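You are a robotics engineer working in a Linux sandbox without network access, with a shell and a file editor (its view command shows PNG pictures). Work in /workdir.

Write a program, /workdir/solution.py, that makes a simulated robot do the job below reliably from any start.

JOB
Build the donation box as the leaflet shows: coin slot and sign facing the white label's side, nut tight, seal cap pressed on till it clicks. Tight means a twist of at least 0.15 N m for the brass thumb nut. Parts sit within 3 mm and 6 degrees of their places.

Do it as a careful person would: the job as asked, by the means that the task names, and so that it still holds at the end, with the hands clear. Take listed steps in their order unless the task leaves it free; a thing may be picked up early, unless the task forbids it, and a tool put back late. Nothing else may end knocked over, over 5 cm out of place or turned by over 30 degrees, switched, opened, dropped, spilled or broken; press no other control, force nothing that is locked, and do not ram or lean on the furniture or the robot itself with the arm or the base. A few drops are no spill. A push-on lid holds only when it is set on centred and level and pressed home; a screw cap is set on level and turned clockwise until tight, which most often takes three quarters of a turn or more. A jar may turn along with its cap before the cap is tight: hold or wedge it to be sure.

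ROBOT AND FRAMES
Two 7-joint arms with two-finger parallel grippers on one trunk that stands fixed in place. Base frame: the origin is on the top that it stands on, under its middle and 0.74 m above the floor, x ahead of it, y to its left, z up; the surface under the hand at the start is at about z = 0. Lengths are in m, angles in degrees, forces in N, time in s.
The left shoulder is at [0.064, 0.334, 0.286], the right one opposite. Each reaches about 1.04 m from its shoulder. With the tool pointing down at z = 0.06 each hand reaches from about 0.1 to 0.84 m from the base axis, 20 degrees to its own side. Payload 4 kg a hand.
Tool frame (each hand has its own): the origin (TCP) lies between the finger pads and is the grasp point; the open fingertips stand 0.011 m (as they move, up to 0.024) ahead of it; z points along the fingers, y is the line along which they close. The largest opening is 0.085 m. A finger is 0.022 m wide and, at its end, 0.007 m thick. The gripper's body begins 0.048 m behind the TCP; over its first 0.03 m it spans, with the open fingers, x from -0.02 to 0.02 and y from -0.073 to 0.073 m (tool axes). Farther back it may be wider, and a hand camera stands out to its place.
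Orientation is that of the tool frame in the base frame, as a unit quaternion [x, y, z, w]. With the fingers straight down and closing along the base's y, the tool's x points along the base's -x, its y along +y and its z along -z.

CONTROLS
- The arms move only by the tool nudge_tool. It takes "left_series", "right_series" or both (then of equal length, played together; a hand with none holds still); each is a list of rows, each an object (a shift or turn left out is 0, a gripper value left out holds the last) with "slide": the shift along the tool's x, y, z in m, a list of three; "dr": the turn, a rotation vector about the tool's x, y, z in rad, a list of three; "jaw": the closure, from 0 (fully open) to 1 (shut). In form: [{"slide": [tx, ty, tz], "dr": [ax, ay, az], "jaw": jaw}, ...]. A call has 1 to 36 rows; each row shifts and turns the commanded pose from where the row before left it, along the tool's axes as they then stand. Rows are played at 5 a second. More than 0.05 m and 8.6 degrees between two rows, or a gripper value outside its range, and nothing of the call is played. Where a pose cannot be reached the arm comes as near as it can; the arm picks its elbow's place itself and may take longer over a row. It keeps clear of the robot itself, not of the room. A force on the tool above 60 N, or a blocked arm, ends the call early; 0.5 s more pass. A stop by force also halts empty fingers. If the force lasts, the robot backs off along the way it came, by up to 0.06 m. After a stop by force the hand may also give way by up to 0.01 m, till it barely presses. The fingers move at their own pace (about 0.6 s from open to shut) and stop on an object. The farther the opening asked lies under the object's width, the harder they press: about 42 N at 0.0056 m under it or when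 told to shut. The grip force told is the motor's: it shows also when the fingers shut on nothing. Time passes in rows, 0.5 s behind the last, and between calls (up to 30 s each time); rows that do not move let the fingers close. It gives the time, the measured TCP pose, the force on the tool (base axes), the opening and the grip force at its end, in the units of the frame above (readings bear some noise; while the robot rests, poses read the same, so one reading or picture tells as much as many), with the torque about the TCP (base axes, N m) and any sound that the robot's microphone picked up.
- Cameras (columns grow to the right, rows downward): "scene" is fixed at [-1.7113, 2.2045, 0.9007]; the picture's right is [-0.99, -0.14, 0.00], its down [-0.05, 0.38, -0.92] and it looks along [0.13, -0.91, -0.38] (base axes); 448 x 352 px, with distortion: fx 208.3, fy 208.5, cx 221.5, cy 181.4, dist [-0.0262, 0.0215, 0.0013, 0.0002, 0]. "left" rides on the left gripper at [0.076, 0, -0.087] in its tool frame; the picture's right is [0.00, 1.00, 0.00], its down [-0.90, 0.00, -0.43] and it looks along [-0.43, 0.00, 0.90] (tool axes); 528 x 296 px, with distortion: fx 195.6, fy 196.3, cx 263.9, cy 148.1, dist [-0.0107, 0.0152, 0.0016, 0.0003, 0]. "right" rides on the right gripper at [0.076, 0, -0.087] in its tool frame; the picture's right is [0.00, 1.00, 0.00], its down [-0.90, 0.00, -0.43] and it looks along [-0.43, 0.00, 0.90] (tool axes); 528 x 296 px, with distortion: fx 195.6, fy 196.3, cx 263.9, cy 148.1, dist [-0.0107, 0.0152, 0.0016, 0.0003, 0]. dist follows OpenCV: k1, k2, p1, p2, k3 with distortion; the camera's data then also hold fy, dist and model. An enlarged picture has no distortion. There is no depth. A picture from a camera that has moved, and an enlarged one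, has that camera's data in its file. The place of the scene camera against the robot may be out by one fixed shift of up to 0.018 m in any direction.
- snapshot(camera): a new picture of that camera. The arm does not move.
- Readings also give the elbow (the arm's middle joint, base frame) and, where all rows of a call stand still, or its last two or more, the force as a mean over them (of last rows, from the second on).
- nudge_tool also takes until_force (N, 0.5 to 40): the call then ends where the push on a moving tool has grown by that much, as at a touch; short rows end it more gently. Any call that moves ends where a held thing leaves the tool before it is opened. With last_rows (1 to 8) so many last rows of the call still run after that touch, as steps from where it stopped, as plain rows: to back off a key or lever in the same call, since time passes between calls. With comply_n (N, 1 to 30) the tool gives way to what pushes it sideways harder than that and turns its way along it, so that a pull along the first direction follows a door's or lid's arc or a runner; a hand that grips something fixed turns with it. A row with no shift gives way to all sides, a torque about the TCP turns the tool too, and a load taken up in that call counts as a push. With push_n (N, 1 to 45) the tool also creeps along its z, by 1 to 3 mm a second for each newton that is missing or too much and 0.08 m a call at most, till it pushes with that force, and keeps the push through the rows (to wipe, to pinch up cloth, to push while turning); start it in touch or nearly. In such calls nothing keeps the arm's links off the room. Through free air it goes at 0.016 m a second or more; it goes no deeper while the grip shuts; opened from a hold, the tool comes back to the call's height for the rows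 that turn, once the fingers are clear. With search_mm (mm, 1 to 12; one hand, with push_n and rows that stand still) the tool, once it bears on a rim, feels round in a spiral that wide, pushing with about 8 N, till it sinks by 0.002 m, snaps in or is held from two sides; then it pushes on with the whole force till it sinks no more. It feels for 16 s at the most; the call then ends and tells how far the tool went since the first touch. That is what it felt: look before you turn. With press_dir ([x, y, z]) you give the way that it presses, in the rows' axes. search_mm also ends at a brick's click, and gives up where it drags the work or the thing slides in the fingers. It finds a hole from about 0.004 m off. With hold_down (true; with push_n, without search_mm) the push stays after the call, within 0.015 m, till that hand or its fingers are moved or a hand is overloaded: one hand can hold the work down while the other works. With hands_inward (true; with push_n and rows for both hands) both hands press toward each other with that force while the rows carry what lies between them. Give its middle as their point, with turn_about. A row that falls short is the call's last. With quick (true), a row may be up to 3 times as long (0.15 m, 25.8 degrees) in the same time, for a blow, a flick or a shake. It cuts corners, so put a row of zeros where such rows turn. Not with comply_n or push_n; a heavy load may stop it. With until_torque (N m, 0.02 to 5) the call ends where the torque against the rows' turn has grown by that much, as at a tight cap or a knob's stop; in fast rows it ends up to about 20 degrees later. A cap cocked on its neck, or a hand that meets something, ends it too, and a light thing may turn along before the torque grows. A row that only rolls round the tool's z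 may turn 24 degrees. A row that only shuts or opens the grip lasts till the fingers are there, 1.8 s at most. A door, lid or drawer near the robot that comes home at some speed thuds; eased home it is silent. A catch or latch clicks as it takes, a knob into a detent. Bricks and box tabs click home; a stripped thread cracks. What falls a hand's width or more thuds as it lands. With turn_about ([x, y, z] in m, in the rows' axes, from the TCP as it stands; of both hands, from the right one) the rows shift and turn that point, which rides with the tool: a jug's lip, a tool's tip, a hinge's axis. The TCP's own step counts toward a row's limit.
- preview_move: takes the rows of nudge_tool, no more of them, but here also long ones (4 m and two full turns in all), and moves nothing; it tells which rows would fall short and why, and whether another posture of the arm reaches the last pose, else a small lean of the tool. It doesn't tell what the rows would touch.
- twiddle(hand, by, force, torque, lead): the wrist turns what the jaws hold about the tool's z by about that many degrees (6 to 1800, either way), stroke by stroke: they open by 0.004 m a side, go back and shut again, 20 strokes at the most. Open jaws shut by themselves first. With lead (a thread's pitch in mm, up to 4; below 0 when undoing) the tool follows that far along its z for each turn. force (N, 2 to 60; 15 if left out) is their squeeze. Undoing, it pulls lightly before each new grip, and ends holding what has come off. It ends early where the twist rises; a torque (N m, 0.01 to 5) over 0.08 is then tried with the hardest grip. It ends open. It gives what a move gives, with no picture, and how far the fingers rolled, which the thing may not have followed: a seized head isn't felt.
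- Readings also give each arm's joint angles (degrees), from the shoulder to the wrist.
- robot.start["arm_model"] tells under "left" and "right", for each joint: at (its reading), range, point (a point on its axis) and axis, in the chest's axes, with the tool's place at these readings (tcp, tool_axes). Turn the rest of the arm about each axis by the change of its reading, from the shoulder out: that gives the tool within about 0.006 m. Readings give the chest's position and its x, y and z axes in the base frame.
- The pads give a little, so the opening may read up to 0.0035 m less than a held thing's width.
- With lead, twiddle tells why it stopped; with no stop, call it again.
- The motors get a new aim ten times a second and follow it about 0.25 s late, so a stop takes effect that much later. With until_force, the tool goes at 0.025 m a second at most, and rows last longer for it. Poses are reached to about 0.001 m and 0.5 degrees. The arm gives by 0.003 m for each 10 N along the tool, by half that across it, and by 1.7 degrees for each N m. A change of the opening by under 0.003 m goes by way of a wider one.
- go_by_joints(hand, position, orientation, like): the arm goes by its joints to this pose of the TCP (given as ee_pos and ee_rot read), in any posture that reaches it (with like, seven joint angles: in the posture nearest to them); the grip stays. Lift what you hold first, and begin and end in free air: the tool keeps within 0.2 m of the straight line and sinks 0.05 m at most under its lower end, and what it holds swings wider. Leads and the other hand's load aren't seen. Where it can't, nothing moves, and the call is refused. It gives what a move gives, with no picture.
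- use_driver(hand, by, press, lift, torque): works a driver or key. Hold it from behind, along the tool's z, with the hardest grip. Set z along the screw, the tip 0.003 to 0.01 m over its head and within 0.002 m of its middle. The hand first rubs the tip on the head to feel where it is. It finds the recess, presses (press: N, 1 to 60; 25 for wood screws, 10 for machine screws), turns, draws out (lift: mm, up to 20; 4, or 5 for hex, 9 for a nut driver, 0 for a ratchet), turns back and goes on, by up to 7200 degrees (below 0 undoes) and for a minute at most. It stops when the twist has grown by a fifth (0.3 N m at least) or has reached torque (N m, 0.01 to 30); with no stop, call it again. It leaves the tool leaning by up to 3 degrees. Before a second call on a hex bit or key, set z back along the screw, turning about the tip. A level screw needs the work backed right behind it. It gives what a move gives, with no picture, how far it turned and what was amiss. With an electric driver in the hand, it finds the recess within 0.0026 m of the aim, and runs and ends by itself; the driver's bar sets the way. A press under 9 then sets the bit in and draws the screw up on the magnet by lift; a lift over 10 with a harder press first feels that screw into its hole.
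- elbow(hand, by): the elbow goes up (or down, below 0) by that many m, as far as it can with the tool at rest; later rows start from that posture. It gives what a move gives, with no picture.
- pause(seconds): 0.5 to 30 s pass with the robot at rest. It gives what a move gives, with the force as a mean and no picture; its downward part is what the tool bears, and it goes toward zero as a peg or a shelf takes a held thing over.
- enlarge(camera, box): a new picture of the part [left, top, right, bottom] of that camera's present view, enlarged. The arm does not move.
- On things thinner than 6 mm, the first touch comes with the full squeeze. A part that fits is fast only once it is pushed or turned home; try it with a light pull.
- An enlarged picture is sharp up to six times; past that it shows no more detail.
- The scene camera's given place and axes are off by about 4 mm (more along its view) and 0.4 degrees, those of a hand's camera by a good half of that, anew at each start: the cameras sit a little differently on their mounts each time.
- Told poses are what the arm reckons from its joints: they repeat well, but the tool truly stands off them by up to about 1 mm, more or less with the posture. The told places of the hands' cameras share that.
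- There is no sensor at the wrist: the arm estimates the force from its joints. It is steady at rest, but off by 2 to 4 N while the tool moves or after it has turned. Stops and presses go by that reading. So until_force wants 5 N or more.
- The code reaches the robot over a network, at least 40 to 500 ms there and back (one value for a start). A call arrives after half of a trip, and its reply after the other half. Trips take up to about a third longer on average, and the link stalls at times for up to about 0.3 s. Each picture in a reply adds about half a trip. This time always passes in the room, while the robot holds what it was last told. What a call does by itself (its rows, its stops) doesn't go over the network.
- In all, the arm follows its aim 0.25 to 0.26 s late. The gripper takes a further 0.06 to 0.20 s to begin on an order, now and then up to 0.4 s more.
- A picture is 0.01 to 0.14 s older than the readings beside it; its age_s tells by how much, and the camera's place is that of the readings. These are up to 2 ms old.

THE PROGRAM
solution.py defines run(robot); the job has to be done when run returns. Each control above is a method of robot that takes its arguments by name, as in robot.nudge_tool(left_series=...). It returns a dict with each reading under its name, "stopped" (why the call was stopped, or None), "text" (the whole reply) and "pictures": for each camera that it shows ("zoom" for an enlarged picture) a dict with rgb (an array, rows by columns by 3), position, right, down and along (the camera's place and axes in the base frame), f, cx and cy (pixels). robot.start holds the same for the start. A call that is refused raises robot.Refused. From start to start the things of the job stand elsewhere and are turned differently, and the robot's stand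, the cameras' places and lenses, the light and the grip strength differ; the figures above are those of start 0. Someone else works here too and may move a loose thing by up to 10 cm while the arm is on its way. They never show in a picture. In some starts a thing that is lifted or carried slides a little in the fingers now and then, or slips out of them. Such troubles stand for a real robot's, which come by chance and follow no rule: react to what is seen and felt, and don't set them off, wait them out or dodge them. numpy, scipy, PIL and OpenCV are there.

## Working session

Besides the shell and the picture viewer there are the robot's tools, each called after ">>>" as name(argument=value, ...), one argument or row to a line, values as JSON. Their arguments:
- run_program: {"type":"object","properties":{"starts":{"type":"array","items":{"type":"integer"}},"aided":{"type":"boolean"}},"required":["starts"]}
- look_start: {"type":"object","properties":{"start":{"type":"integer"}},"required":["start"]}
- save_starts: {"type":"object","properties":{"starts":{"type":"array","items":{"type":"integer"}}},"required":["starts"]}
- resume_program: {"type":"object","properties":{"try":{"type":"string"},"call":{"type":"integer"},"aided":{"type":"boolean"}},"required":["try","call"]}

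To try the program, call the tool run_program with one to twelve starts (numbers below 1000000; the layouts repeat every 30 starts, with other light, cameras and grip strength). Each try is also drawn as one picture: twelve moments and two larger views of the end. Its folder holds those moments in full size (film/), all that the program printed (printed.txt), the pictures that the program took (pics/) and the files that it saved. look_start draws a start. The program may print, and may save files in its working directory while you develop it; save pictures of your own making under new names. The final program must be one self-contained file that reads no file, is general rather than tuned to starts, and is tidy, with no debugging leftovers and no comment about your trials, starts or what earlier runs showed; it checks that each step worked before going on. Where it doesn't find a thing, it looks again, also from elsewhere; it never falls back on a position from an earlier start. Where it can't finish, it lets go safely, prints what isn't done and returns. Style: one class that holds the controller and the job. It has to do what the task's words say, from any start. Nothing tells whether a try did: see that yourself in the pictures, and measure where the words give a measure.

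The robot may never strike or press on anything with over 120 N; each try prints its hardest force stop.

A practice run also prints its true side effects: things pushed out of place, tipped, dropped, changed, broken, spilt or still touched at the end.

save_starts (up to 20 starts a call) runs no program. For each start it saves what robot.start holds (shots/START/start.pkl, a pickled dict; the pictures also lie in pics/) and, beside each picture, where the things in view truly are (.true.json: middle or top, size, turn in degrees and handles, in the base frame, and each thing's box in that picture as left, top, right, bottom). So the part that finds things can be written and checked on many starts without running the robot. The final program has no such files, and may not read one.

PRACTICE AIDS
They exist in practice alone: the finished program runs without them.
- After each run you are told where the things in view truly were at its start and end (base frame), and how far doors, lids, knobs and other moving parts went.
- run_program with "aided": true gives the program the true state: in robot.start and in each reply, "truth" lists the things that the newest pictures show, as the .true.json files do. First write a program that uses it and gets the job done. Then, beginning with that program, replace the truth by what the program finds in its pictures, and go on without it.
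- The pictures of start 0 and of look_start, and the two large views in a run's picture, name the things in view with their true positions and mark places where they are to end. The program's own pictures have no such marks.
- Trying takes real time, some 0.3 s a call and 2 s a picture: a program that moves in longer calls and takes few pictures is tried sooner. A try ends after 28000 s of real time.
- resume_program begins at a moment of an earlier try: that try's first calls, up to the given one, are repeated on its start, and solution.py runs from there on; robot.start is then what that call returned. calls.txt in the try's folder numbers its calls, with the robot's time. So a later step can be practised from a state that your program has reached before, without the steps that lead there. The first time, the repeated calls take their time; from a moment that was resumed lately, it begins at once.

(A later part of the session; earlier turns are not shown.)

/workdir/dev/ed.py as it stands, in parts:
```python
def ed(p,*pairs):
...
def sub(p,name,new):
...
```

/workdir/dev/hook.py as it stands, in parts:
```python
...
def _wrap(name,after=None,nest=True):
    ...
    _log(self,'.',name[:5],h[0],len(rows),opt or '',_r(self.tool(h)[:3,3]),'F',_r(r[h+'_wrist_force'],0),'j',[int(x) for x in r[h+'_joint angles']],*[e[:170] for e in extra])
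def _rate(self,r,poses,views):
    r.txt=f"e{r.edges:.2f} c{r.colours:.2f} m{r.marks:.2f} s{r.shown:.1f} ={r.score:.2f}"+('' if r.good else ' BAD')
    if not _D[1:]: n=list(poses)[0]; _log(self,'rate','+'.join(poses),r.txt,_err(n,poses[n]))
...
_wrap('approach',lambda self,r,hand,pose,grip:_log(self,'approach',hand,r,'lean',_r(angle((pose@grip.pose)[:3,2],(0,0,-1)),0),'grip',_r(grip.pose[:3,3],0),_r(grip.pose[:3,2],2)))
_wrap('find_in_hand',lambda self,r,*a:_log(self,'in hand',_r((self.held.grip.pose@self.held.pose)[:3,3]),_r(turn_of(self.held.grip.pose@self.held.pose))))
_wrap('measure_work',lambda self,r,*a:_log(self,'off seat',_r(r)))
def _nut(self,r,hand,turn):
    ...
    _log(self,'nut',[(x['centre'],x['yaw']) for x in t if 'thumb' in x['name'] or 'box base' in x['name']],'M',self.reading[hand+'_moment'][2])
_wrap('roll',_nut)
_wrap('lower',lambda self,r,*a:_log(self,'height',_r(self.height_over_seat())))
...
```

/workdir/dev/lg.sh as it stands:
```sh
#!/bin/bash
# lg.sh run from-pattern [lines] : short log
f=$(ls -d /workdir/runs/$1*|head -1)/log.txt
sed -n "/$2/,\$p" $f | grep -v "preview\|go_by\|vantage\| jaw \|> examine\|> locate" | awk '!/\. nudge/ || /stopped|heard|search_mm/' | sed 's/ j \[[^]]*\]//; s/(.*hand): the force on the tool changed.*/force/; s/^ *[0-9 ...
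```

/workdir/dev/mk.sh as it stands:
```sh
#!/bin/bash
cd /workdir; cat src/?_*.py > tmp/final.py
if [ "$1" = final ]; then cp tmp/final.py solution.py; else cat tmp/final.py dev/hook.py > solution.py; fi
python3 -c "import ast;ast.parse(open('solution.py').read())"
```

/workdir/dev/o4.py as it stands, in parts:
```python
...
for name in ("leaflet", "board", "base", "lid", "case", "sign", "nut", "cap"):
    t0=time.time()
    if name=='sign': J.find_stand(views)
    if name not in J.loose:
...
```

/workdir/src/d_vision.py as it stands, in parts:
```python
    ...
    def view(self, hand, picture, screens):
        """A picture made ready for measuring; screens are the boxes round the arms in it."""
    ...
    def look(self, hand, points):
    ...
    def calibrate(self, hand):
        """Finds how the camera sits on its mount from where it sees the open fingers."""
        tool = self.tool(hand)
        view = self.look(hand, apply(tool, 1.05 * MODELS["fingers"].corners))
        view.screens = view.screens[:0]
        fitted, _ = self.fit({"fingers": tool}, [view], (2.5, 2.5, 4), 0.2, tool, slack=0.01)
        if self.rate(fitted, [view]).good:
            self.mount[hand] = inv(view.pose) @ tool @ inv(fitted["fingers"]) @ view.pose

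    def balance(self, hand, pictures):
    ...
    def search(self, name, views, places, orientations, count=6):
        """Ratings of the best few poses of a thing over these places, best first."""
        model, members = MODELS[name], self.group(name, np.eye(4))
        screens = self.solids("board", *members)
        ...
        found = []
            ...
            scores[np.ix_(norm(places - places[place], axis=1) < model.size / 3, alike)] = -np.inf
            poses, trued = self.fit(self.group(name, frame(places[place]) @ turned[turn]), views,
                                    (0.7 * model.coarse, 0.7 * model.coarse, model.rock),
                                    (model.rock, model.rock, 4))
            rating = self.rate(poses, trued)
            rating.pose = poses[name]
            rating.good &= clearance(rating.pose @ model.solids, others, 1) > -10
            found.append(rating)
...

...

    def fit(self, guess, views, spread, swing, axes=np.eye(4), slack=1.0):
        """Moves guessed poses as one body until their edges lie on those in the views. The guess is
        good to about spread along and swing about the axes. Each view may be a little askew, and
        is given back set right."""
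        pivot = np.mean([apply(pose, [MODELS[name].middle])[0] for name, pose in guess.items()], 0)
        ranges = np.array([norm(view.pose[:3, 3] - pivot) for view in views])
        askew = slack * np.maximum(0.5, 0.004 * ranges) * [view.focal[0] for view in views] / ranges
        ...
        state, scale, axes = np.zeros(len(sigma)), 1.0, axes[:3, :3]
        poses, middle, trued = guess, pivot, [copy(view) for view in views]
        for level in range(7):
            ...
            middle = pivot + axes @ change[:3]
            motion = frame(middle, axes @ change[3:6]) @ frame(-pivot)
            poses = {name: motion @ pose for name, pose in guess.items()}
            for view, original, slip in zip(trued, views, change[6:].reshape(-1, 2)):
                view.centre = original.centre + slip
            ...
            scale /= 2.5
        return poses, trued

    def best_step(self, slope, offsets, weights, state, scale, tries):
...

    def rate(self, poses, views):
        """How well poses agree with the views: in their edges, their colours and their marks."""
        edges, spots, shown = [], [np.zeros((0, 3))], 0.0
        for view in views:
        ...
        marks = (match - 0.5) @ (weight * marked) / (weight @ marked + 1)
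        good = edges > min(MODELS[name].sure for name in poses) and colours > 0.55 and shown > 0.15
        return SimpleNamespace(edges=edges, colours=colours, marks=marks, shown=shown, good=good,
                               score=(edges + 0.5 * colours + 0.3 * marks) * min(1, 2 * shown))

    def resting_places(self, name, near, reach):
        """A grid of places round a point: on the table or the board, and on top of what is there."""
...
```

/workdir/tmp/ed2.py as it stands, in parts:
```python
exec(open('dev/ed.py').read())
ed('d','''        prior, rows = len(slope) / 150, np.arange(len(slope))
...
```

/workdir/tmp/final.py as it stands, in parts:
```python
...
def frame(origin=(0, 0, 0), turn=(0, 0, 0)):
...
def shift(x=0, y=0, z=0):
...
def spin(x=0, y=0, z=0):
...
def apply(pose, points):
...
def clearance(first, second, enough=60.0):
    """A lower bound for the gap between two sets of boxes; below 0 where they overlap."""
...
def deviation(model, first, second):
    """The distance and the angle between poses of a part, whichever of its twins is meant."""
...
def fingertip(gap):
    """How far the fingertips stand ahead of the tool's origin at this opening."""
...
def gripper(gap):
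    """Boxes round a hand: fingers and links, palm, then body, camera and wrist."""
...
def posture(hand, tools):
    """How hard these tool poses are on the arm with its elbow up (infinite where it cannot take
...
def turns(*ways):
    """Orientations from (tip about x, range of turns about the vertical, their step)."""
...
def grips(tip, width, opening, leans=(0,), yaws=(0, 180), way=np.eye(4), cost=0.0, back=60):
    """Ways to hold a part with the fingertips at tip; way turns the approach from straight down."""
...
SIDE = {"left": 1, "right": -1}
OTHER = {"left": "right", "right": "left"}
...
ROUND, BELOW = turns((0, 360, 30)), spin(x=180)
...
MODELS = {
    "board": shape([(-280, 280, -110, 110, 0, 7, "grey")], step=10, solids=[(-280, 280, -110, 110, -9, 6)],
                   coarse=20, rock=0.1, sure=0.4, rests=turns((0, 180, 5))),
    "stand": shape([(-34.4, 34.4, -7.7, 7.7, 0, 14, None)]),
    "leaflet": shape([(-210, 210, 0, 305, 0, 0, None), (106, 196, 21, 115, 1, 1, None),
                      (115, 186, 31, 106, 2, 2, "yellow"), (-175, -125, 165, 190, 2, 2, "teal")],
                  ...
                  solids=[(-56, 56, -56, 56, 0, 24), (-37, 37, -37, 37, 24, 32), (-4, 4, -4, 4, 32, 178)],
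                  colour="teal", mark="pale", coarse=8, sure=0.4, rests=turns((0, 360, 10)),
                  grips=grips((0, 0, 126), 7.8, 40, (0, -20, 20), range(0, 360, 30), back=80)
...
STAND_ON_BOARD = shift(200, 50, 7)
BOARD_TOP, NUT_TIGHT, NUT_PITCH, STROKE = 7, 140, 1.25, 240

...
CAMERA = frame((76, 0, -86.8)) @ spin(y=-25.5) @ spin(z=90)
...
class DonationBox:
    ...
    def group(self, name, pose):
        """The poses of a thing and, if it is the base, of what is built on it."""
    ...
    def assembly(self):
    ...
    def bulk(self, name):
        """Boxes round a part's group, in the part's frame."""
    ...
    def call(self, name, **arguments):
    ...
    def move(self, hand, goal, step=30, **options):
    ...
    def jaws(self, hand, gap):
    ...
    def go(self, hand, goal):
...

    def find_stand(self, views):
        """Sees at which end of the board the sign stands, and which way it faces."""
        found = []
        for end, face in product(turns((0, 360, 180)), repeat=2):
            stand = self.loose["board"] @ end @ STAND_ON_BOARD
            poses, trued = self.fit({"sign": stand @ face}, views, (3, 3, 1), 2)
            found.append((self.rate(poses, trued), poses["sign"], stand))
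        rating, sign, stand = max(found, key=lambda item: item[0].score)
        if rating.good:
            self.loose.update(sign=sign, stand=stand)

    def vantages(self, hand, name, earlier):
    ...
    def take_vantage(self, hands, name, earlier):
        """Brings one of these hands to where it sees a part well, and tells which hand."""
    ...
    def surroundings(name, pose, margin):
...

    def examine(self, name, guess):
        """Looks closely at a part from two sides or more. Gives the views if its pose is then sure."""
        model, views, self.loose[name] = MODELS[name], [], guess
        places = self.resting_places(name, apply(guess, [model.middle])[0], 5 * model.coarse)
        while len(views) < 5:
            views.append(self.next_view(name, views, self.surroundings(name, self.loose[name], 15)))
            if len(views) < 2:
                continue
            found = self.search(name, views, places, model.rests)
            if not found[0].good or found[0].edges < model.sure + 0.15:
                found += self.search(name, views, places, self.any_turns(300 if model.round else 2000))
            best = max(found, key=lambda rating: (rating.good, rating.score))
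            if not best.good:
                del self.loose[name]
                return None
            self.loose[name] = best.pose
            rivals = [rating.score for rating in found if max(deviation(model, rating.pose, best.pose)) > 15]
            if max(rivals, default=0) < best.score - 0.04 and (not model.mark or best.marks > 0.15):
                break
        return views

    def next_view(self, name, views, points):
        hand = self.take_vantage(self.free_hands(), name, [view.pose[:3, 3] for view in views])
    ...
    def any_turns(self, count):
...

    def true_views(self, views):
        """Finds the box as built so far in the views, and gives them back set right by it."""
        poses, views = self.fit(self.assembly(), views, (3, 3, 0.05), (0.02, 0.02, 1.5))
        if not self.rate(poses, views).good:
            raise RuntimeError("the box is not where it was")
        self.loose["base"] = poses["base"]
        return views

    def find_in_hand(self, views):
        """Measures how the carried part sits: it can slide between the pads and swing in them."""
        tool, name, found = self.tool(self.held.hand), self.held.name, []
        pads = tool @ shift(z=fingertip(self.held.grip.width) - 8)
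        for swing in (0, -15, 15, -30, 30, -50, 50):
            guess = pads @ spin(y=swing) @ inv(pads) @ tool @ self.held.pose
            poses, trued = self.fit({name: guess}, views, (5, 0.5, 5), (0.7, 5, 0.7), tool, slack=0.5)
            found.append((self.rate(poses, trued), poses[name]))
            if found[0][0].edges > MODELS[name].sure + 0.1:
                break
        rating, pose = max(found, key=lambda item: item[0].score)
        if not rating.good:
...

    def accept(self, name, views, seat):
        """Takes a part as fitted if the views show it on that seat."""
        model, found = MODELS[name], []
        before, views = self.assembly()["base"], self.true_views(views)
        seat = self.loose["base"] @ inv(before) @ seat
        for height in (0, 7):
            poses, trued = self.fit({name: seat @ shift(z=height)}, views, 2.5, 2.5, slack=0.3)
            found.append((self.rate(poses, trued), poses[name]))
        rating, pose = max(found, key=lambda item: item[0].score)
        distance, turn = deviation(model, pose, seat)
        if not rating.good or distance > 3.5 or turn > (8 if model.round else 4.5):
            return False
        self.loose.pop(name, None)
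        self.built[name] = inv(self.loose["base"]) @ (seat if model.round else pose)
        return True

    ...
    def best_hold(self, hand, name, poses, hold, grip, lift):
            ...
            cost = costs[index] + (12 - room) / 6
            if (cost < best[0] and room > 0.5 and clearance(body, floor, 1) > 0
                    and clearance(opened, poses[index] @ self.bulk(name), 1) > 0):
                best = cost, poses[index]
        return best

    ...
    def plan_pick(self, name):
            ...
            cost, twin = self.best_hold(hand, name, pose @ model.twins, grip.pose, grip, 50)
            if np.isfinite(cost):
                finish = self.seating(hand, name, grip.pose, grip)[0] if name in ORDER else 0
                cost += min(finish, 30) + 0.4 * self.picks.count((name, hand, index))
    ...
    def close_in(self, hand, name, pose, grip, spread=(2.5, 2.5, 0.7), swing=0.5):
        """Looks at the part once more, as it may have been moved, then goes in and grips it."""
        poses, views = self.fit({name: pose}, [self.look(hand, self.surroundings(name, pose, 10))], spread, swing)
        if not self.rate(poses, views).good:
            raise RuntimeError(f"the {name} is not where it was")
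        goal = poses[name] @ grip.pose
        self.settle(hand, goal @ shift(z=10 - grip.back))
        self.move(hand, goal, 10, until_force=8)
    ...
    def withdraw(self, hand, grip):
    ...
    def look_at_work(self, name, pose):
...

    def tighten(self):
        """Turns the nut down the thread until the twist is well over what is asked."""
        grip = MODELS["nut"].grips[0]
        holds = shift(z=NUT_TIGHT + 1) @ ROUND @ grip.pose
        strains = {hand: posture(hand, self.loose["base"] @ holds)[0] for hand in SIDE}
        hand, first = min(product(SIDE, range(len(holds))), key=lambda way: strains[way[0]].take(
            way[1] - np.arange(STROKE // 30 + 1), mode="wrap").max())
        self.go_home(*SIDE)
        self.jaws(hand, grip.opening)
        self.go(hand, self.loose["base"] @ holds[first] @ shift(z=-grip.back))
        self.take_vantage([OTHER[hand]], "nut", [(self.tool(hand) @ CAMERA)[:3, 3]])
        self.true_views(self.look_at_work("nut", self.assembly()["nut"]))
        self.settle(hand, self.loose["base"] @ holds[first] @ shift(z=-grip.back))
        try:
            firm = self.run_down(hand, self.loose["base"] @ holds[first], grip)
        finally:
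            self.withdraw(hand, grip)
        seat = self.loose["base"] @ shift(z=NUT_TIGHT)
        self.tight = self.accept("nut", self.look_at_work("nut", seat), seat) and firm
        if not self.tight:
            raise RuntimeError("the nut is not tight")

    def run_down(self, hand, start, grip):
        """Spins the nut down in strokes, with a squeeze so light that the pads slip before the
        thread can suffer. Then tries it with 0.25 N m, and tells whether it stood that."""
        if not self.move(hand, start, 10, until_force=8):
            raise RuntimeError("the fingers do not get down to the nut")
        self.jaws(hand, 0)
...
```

```bash
cd /workdir && cat > tmp/ed3.py <<'EOF'
exec(open('dev/ed.py').read())
ed('b','colour="teal", mark="pale", coarse=8, sure=0.4,','colour="teal", mark="pale", coarse=8, sure=0.45,',
'BOARD_TOP, NUT_TIGHT, NUT_PITCH, STROKE = 7, 140, 1.25, 240','BOARD_TOP, NUT_TIGHT, NUT_PITCH = 7, 139.5, 1.25')
ed('d','''        fitted, _ = self.fit({"fingers": tool}, [view], (2.5, 2.5, 4), 0.2, tool, slack=0.01)
        if self.rate(fitted, [view]).good:
            self.mount[hand] = inv(view.pose) @ tool @ inv(fitted["fingers"]) @ view.pose
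''','''        fitted = self.fit("fingers", tool, [view], (2.5, 2.5, 4), 0.2, tool, slack=0.01)
        if fitted.good:
            self.mount[hand] = inv(view.pose) @ tool @ inv(fitted.pose) @ view.pose
''','''            poses, trued = self.fit(self.group(name, frame(places[place]) @ turned[turn]), views,
                                    (0.7 * model.coarse, 0.7 * model.coarse, model.rock),
                                    (model.rock, model.rock, 4))
            rating = self.rate(poses, trued)
            rating.pose = poses[name]
''','''            rating = self.fit(name, frame(places[place]) @ turned[turn], views,
                              (0.7 * model.coarse, 0.7 * model.coarse, model.rock), (model.rock, model.rock, 4))
''','''    def fit(self, guess, views, spread, swing, axes=np.eye(4), slack=1.0):
        """Moves guessed poses as one body until their edges lie on those in the views. The guess is
        good to about spread along and swing about the axes. Each view may be a little askew, and
        is given back set right."""
        pivot = np.mean([apply(pose, [MODELS[name].middle])[0] for name, pose in guess.items()], 0)
''','''    def best_fit(self, name, guesses, *arguments, **options):
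        """The best of the fits from several guesses; the first that is plainly right will do."""
        found = []
        for guess in guesses:
            found.append(self.fit(name, guess, *arguments, **options))
            if found[-1].plain:
                break
        return max(found, key=lambda rating: rating.score)

    def fit(self, name, guess, views, spread, swing, axes=np.eye(4), slack=1.0):
        """Moves a thing from a guessed pose until its edges lie on those in the views, and rates
        that. The guess is good to about spread along and swing about the axes. Each view may be a
        little askew; the rating holds them set right."""
        poses = self.group(name, guess)
        pivot = np.mean([apply(pose, [MODELS[part].middle])[0] for part, pose in poses.items()], 0)
''','poses, middle, trued = guess, pivot, [copy(view) for view in views]','middle, trued = pivot, [copy(view) for view in views]',
'''            motion = frame(middle, axes @ change[3:6]) @ frame(-pivot)
            poses = {name: motion @ pose for name, pose in guess.items()}
''','''            poses = self.group(name, frame(middle, axes @ change[3:6]) @ frame(-pivot) @ guess)
''','        return poses, trued\n','        return self.rate(poses[name], poses, trued)\n',
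'''    def rate(self, poses, views):
        """How well poses agree with the views: in their edges, their colours and their marks."""
''','''    def rate(self, found, poses, views):
        """How well the poses of a group agree with the views: in edges, colours and marks."""
''','''        good = edges > min(MODELS[name].sure for name in poses) and colours > 0.55 and shown > 0.15
        return SimpleNamespace(edges=edges, colours=colours, marks=marks, shown=shown, good=good,
                               score=(edges + 0.5 * colours + 0.3 * marks) * min(1, 2 * shown))
''','''        margin = edges - np.mean([MODELS[name].sure for name in poses])
        good = margin > 0 and colours > 0.55 and shown > 0.15
        return SimpleNamespace(pose=found, views=views, good=good, plain=good and margin > 0.09, marks=marks,
                               score=(edges + 0.5 * colours + 0.3 * marks) * min(1, 2 * shown),
                               edges=edges, colours=colours, shown=shown)
''')
sub('e','find_stand','''
    def find_stand(self, views):
        """Sees at which end of the board the sign stands, and which way it faces."""
        found = []
        for end, face in product(turns((0, 360, 180)), repeat=2):
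            stand = self.loose["board"] @ end @ STAND_ON_BOARD
            found.append((self.fit("sign", stand @ face, views, (3, 3, 1), 2), stand))
        sign, stand = max(found, key=lambda item: item[0].score)
        if sign.good:
            self.loose.update(sign=sign.pose, stand=stand)
''')
sub('e','examine','''
    def examine(self, name, guess):
        """Looks closely at a part from two sides or more. Gives the views if its pose is then sure."""
        model, views, self.loose[name] = MODELS[name], [], guess
        while len(views) < 5:
            views.append(self.next_view(name, views, self.surroundings(name, self.loose[name], 15)))
            if len(views) < 2:
                continue
            places = self.resting_places(name, apply(self.loose[name], [model.middle])[0], 5 * model.coarse)
            found = self.search(name, views, places, model.rests)
            if not found[0].plain or found[0].edges < model.sure + 0.15:
                found += self.search(name, views, places, self.any_turns(300 if model.round else 2000))
            best = max(found, key=lambda rating: (rating.good, rating.score))
            if not best.good:
                del self.loose[name]
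                return None
            self.loose[name] = best.pose
            rivals = [rating.score for rating in found if max(deviation(model, rating.pose, best.pose)) > 15]
            if best.plain and max(rivals, default=0) < best.score - 0.04 and (not model.mark or best.marks > 0.15):
                break
        return views
''')
sub('e','true_views','''
    def true_views(self, views):
        """Finds the box as built so far in the views, and gives them back set right by it."""
        guesses = [self.loose["base"] @ spin(z=turn) for turn in (0, -4, 4, -9, 9)]
        box = self.best_fit("base", guesses, views, (3, 3, 0.05), (0.02, 0.02, 1.5))
        if not box.good:
            raise RuntimeError("the box is not where it was")
        self.loose["base"] = box.pose
        return box.views
''')
sub('e','find_in_hand','''
    def find_in_hand(self, views):
        """Measures how the carried part sits: it can slide between the pads and swing in them."""
        held, tool = self.held, self.tool(self.held.hand)
        pads = shift(z=fingertip(held.grip.width) - 8)
        guesses = [tool @ pads @ spin(y=swing) @ inv(pads) @ held.pose for swing in (0, -15, 15, -30, 30, -50, 50)]
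        part = self.best_fit(held.name, guesses, views, (5, 0.5, 5), (0.7, 5, 0.7), tool, slack=0.5)
        if not part.good:
            raise RuntimeError(f"the {held.name} cannot be made out in the hand")
        held.pose = inv(tool) @ part.pose
''')
sub('e','accept','''
    def accept(self, name, views, seat):
        """Takes a part as fitted if the views show it on that seat."""
        model, seat = MODELS[name], inv(self.loose["base"]) @ seat
        views = self.true_views(views)
        base = self.loose["base"]
        part = max((self.fit(name, base @ seat @ shift(z=height), views, 2.5, 2.5, slack=0.3) for height in (0, 7)),
                   key=lambda rating: rating.score)
        distance, turn = deviation(model, part.pose, base @ seat)
        if not part.good or distance > 3.5 or turn > (8 if model.round else 4.5):
            return False
        self.loose.pop(name, None)
        self.built[name] = seat if model.round else inv(base) @ part.pose
        return True
''')
ed('f','''            if (cost < best[0] and room > 0.5 and clearance(body, floor, 1) > 0
                    and clearance(opened, poses[index] @ self.bulk(name), 1) > 0):
''','''            if cost < best[0] and room > 0.5 and clearance(body, floor, 1) > 0:
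''','''            if np.isfinite(cost):
                finish =''','''            if np.isfinite(cost) and clearance(grip.pose @ gripper(grip.opening), self.bulk(name), 1) > 0:
                finish =''',
'''        poses, views = self.fit({name: pose}, [self.look(hand, self.surroundings(name, pose, 10))], spread, swing)
        if not self.rate(poses, views).good:
            raise RuntimeError(f"the {name} is not where it was")
        goal = poses[name] @ grip.pose
''','''        part = self.fit(name, pose, [self.look(hand, self.surroundings(name, pose, 10))], spread, swing)
        if not part.good:
            raise RuntimeError(f"the {name} is not where it was")
        goal = part.pose @ grip.pose
''')
sub('f','run_down',''); sub('f','roll','')
sub('f','tighten','''
    def tighten(self):
        """Turns the nut down the thread until it stands a twist well over what is asked."""
        grip = MODELS["nut"].grips[0]
        holds = shift(z=NUT_TIGHT + 1) @ ROUND @ grip.pose
        strains = {hand: posture(hand, self.loose["base"] @ holds)[0] for hand in SIDE}
        hand, index = min(product(SIDE, range(len(holds))),
                          key=lambda way: strains[way[0]].take(way[1] + np.arange(-4, 5), mode="wrap").max())
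        self.jaws(hand, grip.opening)
        self.go(hand, self.loose["base"] @ holds[index] @ shift(z=-grip.back))
        self.take_vantage([OTHER[hand]], "nut", [(self.tool(hand) @ CAMERA)[:3, 3]])
        stops = 0
        for _ in range(8):
            self.true_views(self.look_at_work("nut", self.assembly()["nut"]))
            hold = self.loose["base"] @ holds[index]
            self.move(hand, hold @ shift(z=-grip.back), 15)
            self.grasp(hand, "nut", hold, grip)
            reply = self.call("twiddle", hand=hand, by=120 if stops else 720, lead=NUT_PITCH, torque=0.2, force=20)
            self.withdraw(hand, grip)
            stops = stops + 1 if "torque asked" in reply["text"] else 0
            if stops == 2:
                break
        seat = self.loose["base"] @ shift(z=NUT_TIGHT)
        self.tight = self.accept("nut", self.look_at_work("nut", seat), seat) and stops == 2
        if not self.tight:
            raise RuntimeError("the nut is not tight")
''')
ed('f','''        goal = part.pose @ grip.pose
        self.settle''','''        self.grasp(hand, name, part.pose @ grip.pose, grip)

    def grasp(self, hand, name, goal, grip):
        self.settle''')
ed('dev/hook.py','def _rate(self,r,poses,views):','def _rate(self,r,found,poses,views):',
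"_wrap('roll',_nut)","_wrap('withdraw',lambda self,r,hand,grip: 'nut' in self.built and not self.tight and _nut(self,r,hand,200))")
ed('dev/o4.py','t0=time.time()','t0=time.time()')
EOF
python3 tmp/ed3.py; dev/mk.sh; grep -n "\.fit(\|\.rate(" src/*.py | cut -c1-140; grep -h " jaw " runs/029_start13/log.txt | head -4; for s in 0 5 13 18; do grep -h " jaw " runs/029_start$s/log.txt | awk '$7>5{printf "%s ",$7}' | cut -c1-80; echo; done; sed -n '176,184p' runs/029_start13/calls.txt
```

```text
src/d_vision.py:42:        fitted = self.fit("fingers", tool, [view], (2.5, 2.5, 4), 0.2, tool, slack=0.01)
src/d_vision.py:185:            rating = self.fit(name, frame(places[place]) @ turned[turn], views,
src/d_vision.py:235:            found.append(self.fit(name, guess, *arguments, **options))
src/d_vision.py:282:        return self.rate(poses[name], poses, trued)
src/e_find.py:27:            found.append((self.fit("sign", stand @ face, views, (3, 3, 1), 2), stand))
src/e_find.py:165:        part = max((self.fit(name, base @ seat @ shift(z=height), views, 2.5, 2.5, slack=0.3) for height in (0, 7)),
src/f_job.py:81:        part = self.fit(name, pose, [self.look(hand, self.surroundings(name, pose, 10))], spread, swing)
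 141.3 #61     . jaw r 30.4 0.0
 153.3 #67     . jaw r 3.2 17.7
 178.8 #85    . jaw r 29.9 0.0
 186.8 #91  . jaw r 85.0 0.1
41.9 37.3 41.0 41.3 41.1 16.2 15.7 16.1 16.6 16.7 16.3 15.9 16.2 16.7 17.1 42.1 

37.4 42.7 42.9 42.6 42.8 10.6 11.9 12.4 12.8 12.6 13.1 12.4 12.9 12.2 11.9 42.8 

17.7 21.9 21.2 21.4 11.2 11.0 10.5 10.5 11.2 10.5 11.5 10.8 10.5 10.5 21.5 11.3 

16.9 16.1 20.7 21.1 19.9 12.2 11.7 12.6 12.6 12.5 12.5 12.5 12.4 12.5 12.1 20.7 

176 322.5 s enlarge
177 322.6 s enlarge
178 324.0 s nudge_tool
179 325.4 s nudge_tool
180 328.1 s go_by_joints
181 329.3 s nudge_tool
182 333.7 s go_by_joints
183 334.9 s nudge_tool
184 335.0 s preview_move
```

>>> run_program(
  starts=[13,24,7,11,29],
  aided=true,
)

```text
start 13: the program ran to its end; ended at 759 s after 351 calls; force stops 0; side effects: none; picture: runs/030_start13/film.png
truly, at the start (base frame, m): donation box base middle [0.3, 0.06, 0.096], turned -90.0 degrees; clear coin case middle [0.355, 0.192, 0.062], turned -84.0 degrees; coin slot lid middle [0.304, -0.196, 0.02], turned -142.0 degrees; appeal sign middle [0.385, -0.14, 0.055], turned -90.0 degrees; red seal cap middle [0.486, 0.186, 0.009], turned 114.0 degrees; donation box leaflet middle [0.626, 0.246, 0.133], turned -92.0 degrees; grey work board middle [0.335, 0.06, 0.011], turned -90.0 degrees
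truly, at the end (base frame, m): donation box base middle [0.3, 0.06, 0.096], turned -90.0 degrees; clear coin case middle [0.3, 0.06, 0.086], turned -90.0 degrees; coin slot lid middle [0.3, 0.06, 0.147], turned -90.0 degrees; appeal sign middle [0.333, 0.06, 0.195], turned -90.0 degrees; brass thumb nut middle [0.3, 0.06, 0.16], turned 129.0 degrees; red seal cap middle [0.3, 0.06, 0.184], turned -20.0 degrees
The donation box is built.

start 24: the program did not end by itself; ended at 28104 s after 9217 calls; force stops 0; side effects: none; picture: runs/030_start24/film.png
truly, at the start (base frame, m): donation box base middle [0.177, -0.065, 0.093], turned 73.0 degrees; clear coin case middle [0.355, 0.092, 0.062], turned -84.0 degrees; coin slot lid middle [0.273, -0.262, 0.02], turned -29.0 degrees; appeal sign middle [0.385, -0.24, 0.055], turned -90.0 degrees; brass thumb nut middle [0.245, 0.06, 0.02], turned -101.0 degrees; donation box leaflet middle [0.599, 0.177, 0.133], turned -88.0 degrees; grey work board middle [0.335, -0.04, 0.011], turned -90.0 degrees; book middle [0.902, -0.422, 0.126], turned -87.0 degrees; book middle [0.896, -0.421, 0.102], turned -92.0 degrees; book middle [0.901, -0.424, 0.075], turned -90.0 degrees
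truly, at the end (base frame, m): donation box base middle [0.292, -0.082, 0.096], turned -174.0 degrees; clear coin case middle [0.291, -0.082, 0.086], turned -84.0 degrees; coin slot lid middle [0.291, -0.083, 0.147], turned -174.0 degrees; appeal sign middle [0.385, -0.24, 0.055], turned -90.0 degrees; brass thumb nut middle [0.292, -0.082, 0.16], turned -167.0 degrees; red seal cap middle [0.203, 0.133, 0.009], turned -82.0 degrees; grey work board middle [0.335, -0.04, 0.011], turned -90.0 degrees; donation box leaflet middle [0.599, 0.177, 0.133], turned -88.0 degrees
the cap.
Trying again: there is no way to grip the cap.
Trying again: there is no way to grip the cap.
Trying again: there is no way to grip the cap.
Trying again: there is no way to grip the cap.
Trying again: there is no way to grip the cap.
Trying again: there is no way to grip the cap.
Trying again: there is no way to grip the cap.
Trying again: there is no way to grip the cap.
Trying again: there is no way to grip the cap.
Trying again: there is no way to grip the cap.
Trying again: there is no way to grip the cap.
Trying again: there is no way to grip the cap.
Trying again: there is no way to grip the cap.
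Trying again: there is no way to grip the cap.
Trying again: there is no way to grip the cap.
Trying again: there is no way to grip the cap.
Trying again: there is no way to grip the cap.
Trying again: there is no way to grip the cap.
Trying again: there is no way to grip the cap.
Trying again: there is no way to grip the cap.
Trying again: there is no way to grip the cap.
Trying again: there is no way to grip the cap.
Trying again: there is no way to grip the cap.
Trying again: there is no way to grip the cap.
Trying again: there is no way to grip the cap.
Trying again: there is no way to grip the cap.
Trying again: there is no way to grip the cap.
Trying again: there is no way to grip the cap.
Trying again: there is no way to grip the cap.
Trying again: there is no way to grip the cap.
Trying again: there is no way to grip the cap.
Trying again: there is no way to grip the cap.
Trying again: there is no way to grip the cap.
Trying again: there is no way to grip the cap.
Trying again: there is no way to grip the cap.
Trying again: there is no way to grip the cap.
Trying again: there is no way to grip the cap.
Trying again: there is no way to grip the cap.
Trying again: there is no way to grip the cap.
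Trying again: there is no way to grip the cap.
Trying again: there is no way to grip the cap.
Trying again: there is no way to grip the cap.
Trying again: there is no way to grip the cap.
Trying again: there is no way to grip the cap.
Trying again: there is no way to grip the cap.
Trying again: there is no way to grip the cap.
Trying again: there is no way to grip the cap.
Trying again: there is no way to grip the cap.
Trying again: there is no way to grip the cap.
Trying again: there is no way to grip the cap.
Trying again: there is no way to grip the cap.
Trying again: there is no way to grip the cap.
Trying again: there is no way to grip the cap.

start 7: the program did not end by itself; ended at 24821 s after 11402 calls; force stops 0; side effects: none; picture: runs/030_start7/film.png
truly, at the start (base frame, m): donation box base middle [0.136, -0.159, 0.093], turned 95.0 degrees; clear coin case middle [0.309, 0.044, 0.062], turned -84.0 degrees; coin slot lid middle [0.26, -0.352, 0.02], turned 17.0 degrees; appeal sign middle [0.341, -0.288, 0.055], turned -90.0 degrees; donation box leaflet middle [0.567, 0.169, 0.133], turned -93.0 degrees; grey work board middle [0.29, -0.088, 0.011], turned -90.0 degrees; sponge middle [0.76, -0.15, 0.076]
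truly, at the end (base frame, m): donation box base middle [0.32, -0.12, 0.096], turned 94.0 degrees; clear coin case middle [0.32, -0.12, 0.086], turned -86.0 degrees; coin slot lid middle [0.32, -0.12, 0.147], turned 95.0 degrees; appeal sign middle [0.341, -0.288, 0.055], turned -90.0 degrees; brass thumb nut middle [0.231, -0.021, 0.02], turned -162.0 degrees; red seal cap middle [0.127, -0.054, 0.009], turned -136.0 degrees; grey work board middle [0.29, -0.088, 0.011], turned -90.0 degrees; donation box leaflet middle [0.567, 0.169, 0.133], turned -93.0 degrees
the nut.
Trying again: there is no way to grip the nut.
Trying again: there is no way to grip the nut.
Trying again: there is no way to grip the nut.
Trying again: there is no way to grip the nut.
Trying again: there is no way to grip the nut.
Trying again: there is no way to grip the nut.
Trying again: there is no way to grip the nut.
Trying again: there is no way to grip the nut.
Trying again: there is no way to grip the nut.
Trying again: there is no way to grip the nut.
Trying again: there is no way to grip the nut.
Trying again: there is no way to grip the nut.
Trying again: there is no way to grip the nut.
Trying again: there is no way to grip the nut.
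Trying again: there is no way to grip the nut.
Trying again: there is no way to grip the nut.
Trying again: there is no way to grip the nut.
Trying again: there is no way to grip the nut.
Trying again: there is no way to grip the nut.
Trying again: there is no way to grip the nut.
Trying again: there is no way to grip the nut.
Trying again: there is no way to grip the nut.
Trying again: there is no way to grip the nut.
Trying again: there is no way to grip the nut.
Trying again: there is no way to grip the nut.
Trying again: there is no way to grip the nut.
Trying again: there is no way to grip the nut.
Trying again: there is no way to grip the nut.
Trying again: there is no way to grip the nut.
Trying again: there is no way to grip the nut.
Trying again: there is no way to grip the nut.
Trying again: there is no way to grip the nut.
Trying again: there is no way to grip the nut.
Trying again: there is no way to grip the nut.
Trying again: there is no way to grip the nut.
Trying again: there is no way to grip the nut.
Trying again: there is no way to grip the nut.
Trying again: there is no way to grip the nut.
Trying again: there is no way to grip the nut.
Trying again: there is no way to grip the nut.
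Trying again: there is no way to grip the nut.
Trying again: there is no way to grip the nut.
Trying again: there is no way to grip the nut.
Trying again: there is no way to grip the nut.
Trying again: there is no way to grip the nut.
Trying again: there is no way to grip the nut.
Trying again: there is no way to grip the nut.
Trying again: there is no way to grip the nut.
Trying again: there is no way to grip the nut.
Trying again: there is no way to grip the nut.
Trying again: there is no way to grip the nut.
Trying again: there is no way to grip the nut.
Trying again: there is no way to grip the nut.

start 11: the program ran to its end; ended at 998 s after 445 calls; force stops 0; side effects: none; picture: runs/030_start11/film.png
truly, at the start (base frame, m): donation box base middle [0.522, 0.168, 0.093], turned -17.0 degrees; clear coin case middle [0.642, -0.005, 0.062], turned -174.0 degrees; coin slot lid middle [0.268, -0.108, 0.018], turned -178.0 degrees; appeal sign middle [0.31, -0.035, 0.055], turned 180.0 degrees; brass thumb nut middle [0.766, 0.191, 0.013], turned -21.0 degrees; red seal cap middle [0.494, -0.166, 0.009], turned -18.0 degrees; grey work board middle [0.51, 0.015, 0.011], turned 180.0 degrees
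truly, at the end (base frame, m): donation box base middle [0.477, 0.032, 0.096], turned -18.0 degrees; clear coin case middle [0.477, 0.033, 0.086], turned -108.0 degrees; coin slot lid middle [0.477, 0.032, 0.147], turned -18.0 degrees; appeal sign middle [0.487, 0.064, 0.195], turned -18.0 degrees; brass thumb nut middle [0.477, 0.032, 0.16], turned 130.0 degrees; red seal cap middle [0.477, 0.032, 0.184], turned 46.0 degrees; candlestick middle [0.296, -0.559, 0.138], turned 91.0 degrees; book middle [0.128, -0.552, 0.126], turned -177.0 degrees; china owl middle [0.27, -0.69, 0.114], turned 90.0 degrees; book middle [0.129, -0.546, 0.102], turned 178.0 degrees; battery middle [0.46, -0.538, 0.085], turned 157.0 degrees; sponge middle [0.45, -0.46, 0.076]; battery middle [0.46, -0.574, 0.085], turned 121.0 degrees; battery middle [0.46, -0.61, 0.085], turned 109.0 degrees; battery middle [0.5, -0.538, 0.085], turned 133.0 degrees; battery middle [0.5, -0.574, 0.085], turned 124.0 degrees
truly, parts that move: battery tester contact slider slides from 0 (shut) to 13 (open) mm: -0 at the start, -0 to -0 on the way, -0 at the end
Trying again: the right hand was held up on its way.
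Trying again: the right hand was held up on its way.
Trying again: the right hand was held up.
Trying again: the right hand was held up.
The donation box is built.

start 29: the program ran to its end; ended at 813 s after 381 calls; force stops 0; side effects: none; picture: runs/030_start29/film.png
truly, at the start (base frame, m): donation box base middle [0.508, -0.181, 0.093], turned -138.0 degrees; clear coin case middle [0.38, -0.316, 0.062], turned 141.0 degrees; coin slot lid middle [0.23, 0.003, 0.02], turned 48.0 degrees; appeal sign middle [0.124, -0.103, 0.055], turned 135.0 degrees; brass thumb nut middle [0.583, -0.31, 0.013], turned 137.0 degrees; red seal cap middle [0.583, -0.443, 0.009], turned -174.0 degrees; donation box leaflet middle [0.339, -0.611, 0.133], turned 131.0 degrees; grey work board middle [0.3, -0.209, 0.011], turned 135.0 degrees
truly, at the end (base frame, m): donation box base middle [0.314, -0.155, 0.096], turned -138.0 degrees; clear coin case middle [0.315, -0.155, 0.086], turned 132.0 degrees; coin slot lid middle [0.315, -0.156, 0.147], turned -138.0 degrees; appeal sign middle [0.337, -0.18, 0.195], turned -138.0 degrees; brass thumb nut middle [0.314, -0.155, 0.16], turned 164.0 degrees; red seal cap middle [0.314, -0.155, 0.184], turned -123.0 degrees; donation box leaflet middle [0.339, -0.611, 0.133], turned 131.0 degrees
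Trying again: the cap is not where it was.
The donation box is built.
```

```bash
cd /workdir; df -h . | tail -1; du -sh runs/030*; for s in 24 7; do f=runs/030_start$s/log.txt; n=$(grep -n "no way to grip" $f | head -1 | cut -d: -f1); sed -n "$((n-14)),$((n+1))p" $f | sed 's/ j \[[^]]*\]//' | cut -c1-200; echo; done
```

```text
/dev/vda        252G  6.4G   75G   8% /
78M	runs/030_start11
68M	runs/030_start13
1.5G	runs/030_start24
72M	runs/030_start29
1.9G	runs/030_start7
1167.0 #422 . nudge l 4  [291.2, -80.6, 382.1] F [-3.0, -2.0, 1.0] head pan, tilt: [-11.8, 65.5]
1168.3 #423 . nudge r 2  [291.5, -268.2, 396.8] F [2.0, 0.0, -3.0] head pan, tilt: [-11.8, 65.5]
1171.5 #424 . go_by r 0  [310.1, -499.9, 420.1] F [2.0, 1.0, 0.0] head pan, tilt: [-11.8, 65.5]
1172.8 #425 . jaw l 85.0 0.0 head pan, tilt: [-11.8, 65.5]
1177.0 #426 . go_by l 0  [309.5, 499.6, 420.0] F [-4.0, -4.0, 2.0] head pan, tilt: [-11.8, 65.5]
1177.0 #426 > add cap
1177.0 #426  > locate cap
1177.0 #426   > examine cap
1181.7 #428     . nudge l 13  [203.9, 184.7, 336.2] F [-2.0, -3.0, 2.0] head pan, tilt: [-11.8, 65.5]
1181.7 #428    vantage left [204.0, 273.0, 410.0]
1186.7 #431     . nudge l 11  [441.4, 120.1, 279.5] F [-3.0, -2.0, 3.0] head pan, tilt: [-11.8, 65.5]
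1186.7 #431    vantage left [494.0, 210.0, 329.0]
1186.7 #432    search cap 2 34 e0.73 c0.96 m0.00 s2.0 =1.21 at[202.0, 131.0, 4.0] t89.7 ERR[-1.4, -1.6, -4.5] y0.5 t-0.3 | 1.08(180) 1.02(88) 1.01(92) 0.90(89) 0.83(96) 1s
1186.7 #432  > pick cap
1186.7 #432   !! pick there is no way to grip the cap
1186.7 #432 > regain 1

 357.4 #182    . nudge l 15  [346.5, 120.2, 299.4] F [5.0, 1.0, 0.0]
 357.4 #182   vantage left [402.0, 216.0, 330.0]
 367.3 #185    . nudge l 36  [208.5, -69.0, 337.2] F [1.0, -1.0, -0.0]
 367.3 #185   vantage left [132.0, -114.0, 411.0]
 372.5 #188    . nudge l 14  [392.4, 16.0, 311.3] F [1.0, -1.0, -0.0]
 372.5 #188   vantage left [392.0, -44.0, 410.0]
 372.5 #189   search nut 3 50 e0.75 c0.90 m0.00 s3.0 =1.21 at[232.0, -20.0, 18.0] t90.3 ERR[0.9, 1.0, -1.9] y0.4 t0.3 | 0.97(184) 0.94(91) 0.90(180) 0.82(177) 0.81(178) 2s
 372.5 #189   > examine nut
 377.8 #191     . nudge l 6  [366.4, 65.8, 306.1] F [2.0, -1.0, 0.0]
 377.8 #191    vantage left [366.0, 15.0, 410.0]
 382.4 #194     . nudge l 11  [176.7, -42.4, 336.4] F [0.0, 0.0, 1.0]
 382.4 #194    vantage left [133.0, -119.0, 410.0]
 382.4 #195    search nut 2 50 e0.73 c0.96 m0.00 s2.0 =1.21 at[233.0, -21.0, 21.0] t90.4 ERR[1.7, 0.4, 1.4] y0.2 t0.4 | 0.95(92) 0.83(178) 0.78(101) 0.80(90) 0.73(122) 1s
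 382.4 #195  > pick nut
 382.4 #195   !! pick there is no way to grip the nut
 382.4 #195 > regain 2
```

```bash
cd /workdir && for s in 24 7; do d=runs/030_start$s; for f in $d/v*.pkl; do n=${f##*/v}; n=${n%.pkl}; [ $((10#$n)) -gt 460 ] && rm $f; done; ls $d/pics | tail -n +200 | sed "s#^#$d/pics/#" | xargs rm -f; head -600 $d/log.txt > $d/l && mv $d/l $d/log.txt; done; sed -i 's/ head pan, tilt: \[[^]]*\]//' runs/030_start*/log.txt; W=180 dev/lg.sh 030_start7 "> add nut" 22; ls runs/030_start7/v19* runs/030_start7/v20*
```

```text
#152 > add nut
#158 search nut 2 50 e0.74 c0.98 m0.00 s2.0 =1.23 at[191,30,21] t1.2 ERR[-1.3,-0.6,1.5] y0.0 t1.2 | 0.95(56) 0.80(72) 0.79(94) 0.77(62) 0.71(178) 1s
#158 > pick nut
#161 approach right True lean 1.0 grip [0,0,40] [0,-0,-1]
#161 > close_in right nut
#162 rate nut e0.65 c0.96 m0.00 s1.0 =1.13 at[191,30,22] t0.9 ERR[-1,-1.2,1.9] y0.1 t0.9
#166 > insert
#168 . nudge r 19 [252.9,-43.4,181.9] F [0,-0,1] stopped in row 10 (right hand): the held thing left the tool; the commanded pose is now the measured one
#169 !! insert the nut has left the fingers
#169 > regain 1
#178 rate base+case+lid e0.62 c1.00 m0.46 s1.2 =1.25 at[320,-121,97] t0.0 ERR[-0.4,-0.8,0.8] y0.1 t0.0
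#180 > add nut
#189 search nut 3 50 e0.75 c0.90 m0.00 s3.0 =1.21 at[232,-20,18] t90.3 ERR[0.9,1,-1.9] y0.4 t0.3 | 0.97(184) 0.94(91) 0.90(180) 0.82(177) 0.81(178) 2s
#195 search nut 2 50 e0.73 c0.96 m0.00 s2.0 =1.21 at[233,-21,21] t90.4 ERR[1.7,0.4,1.4] y0.2 t0.4 | 0.95(92) 0.83(178) 0.78(101) 0.80(90) 0.73(122) 1s
#195 > pick nut
#195 !! pick there is no way to grip the nut
#195 > regain 2
#197 > place_base
#203 search base 2 36 e0.61 c1.00 m0.46 s1.2 =1.25 at[320,-121,97] t0.1 ERR[-0.4,-0.6,1.3] y0.1 t0.1 | 0.78(180) 0.72(90) 0.71(90) 0.61(33) 0.39(123) 3s
#205 > add nut
#211 search nut 2 50 e0.72 c0.96 m0.00 s2.0 =1.20 at[231,-20,19] t91.6 ERR[-0,1.3,-0.7] y-0.1 t1.6 | 0.86(88) 0.86(92) 0.85(99) 0.77(179) 0.74(101) 1s
#211 > pick nut
runs/030_start7/v192.pkl
runs/030_start7/v195.pkl
runs/030_start7/v200.pkl
runs/030_start7/v203.pkl
runs/030_start7/v208.pkl
```

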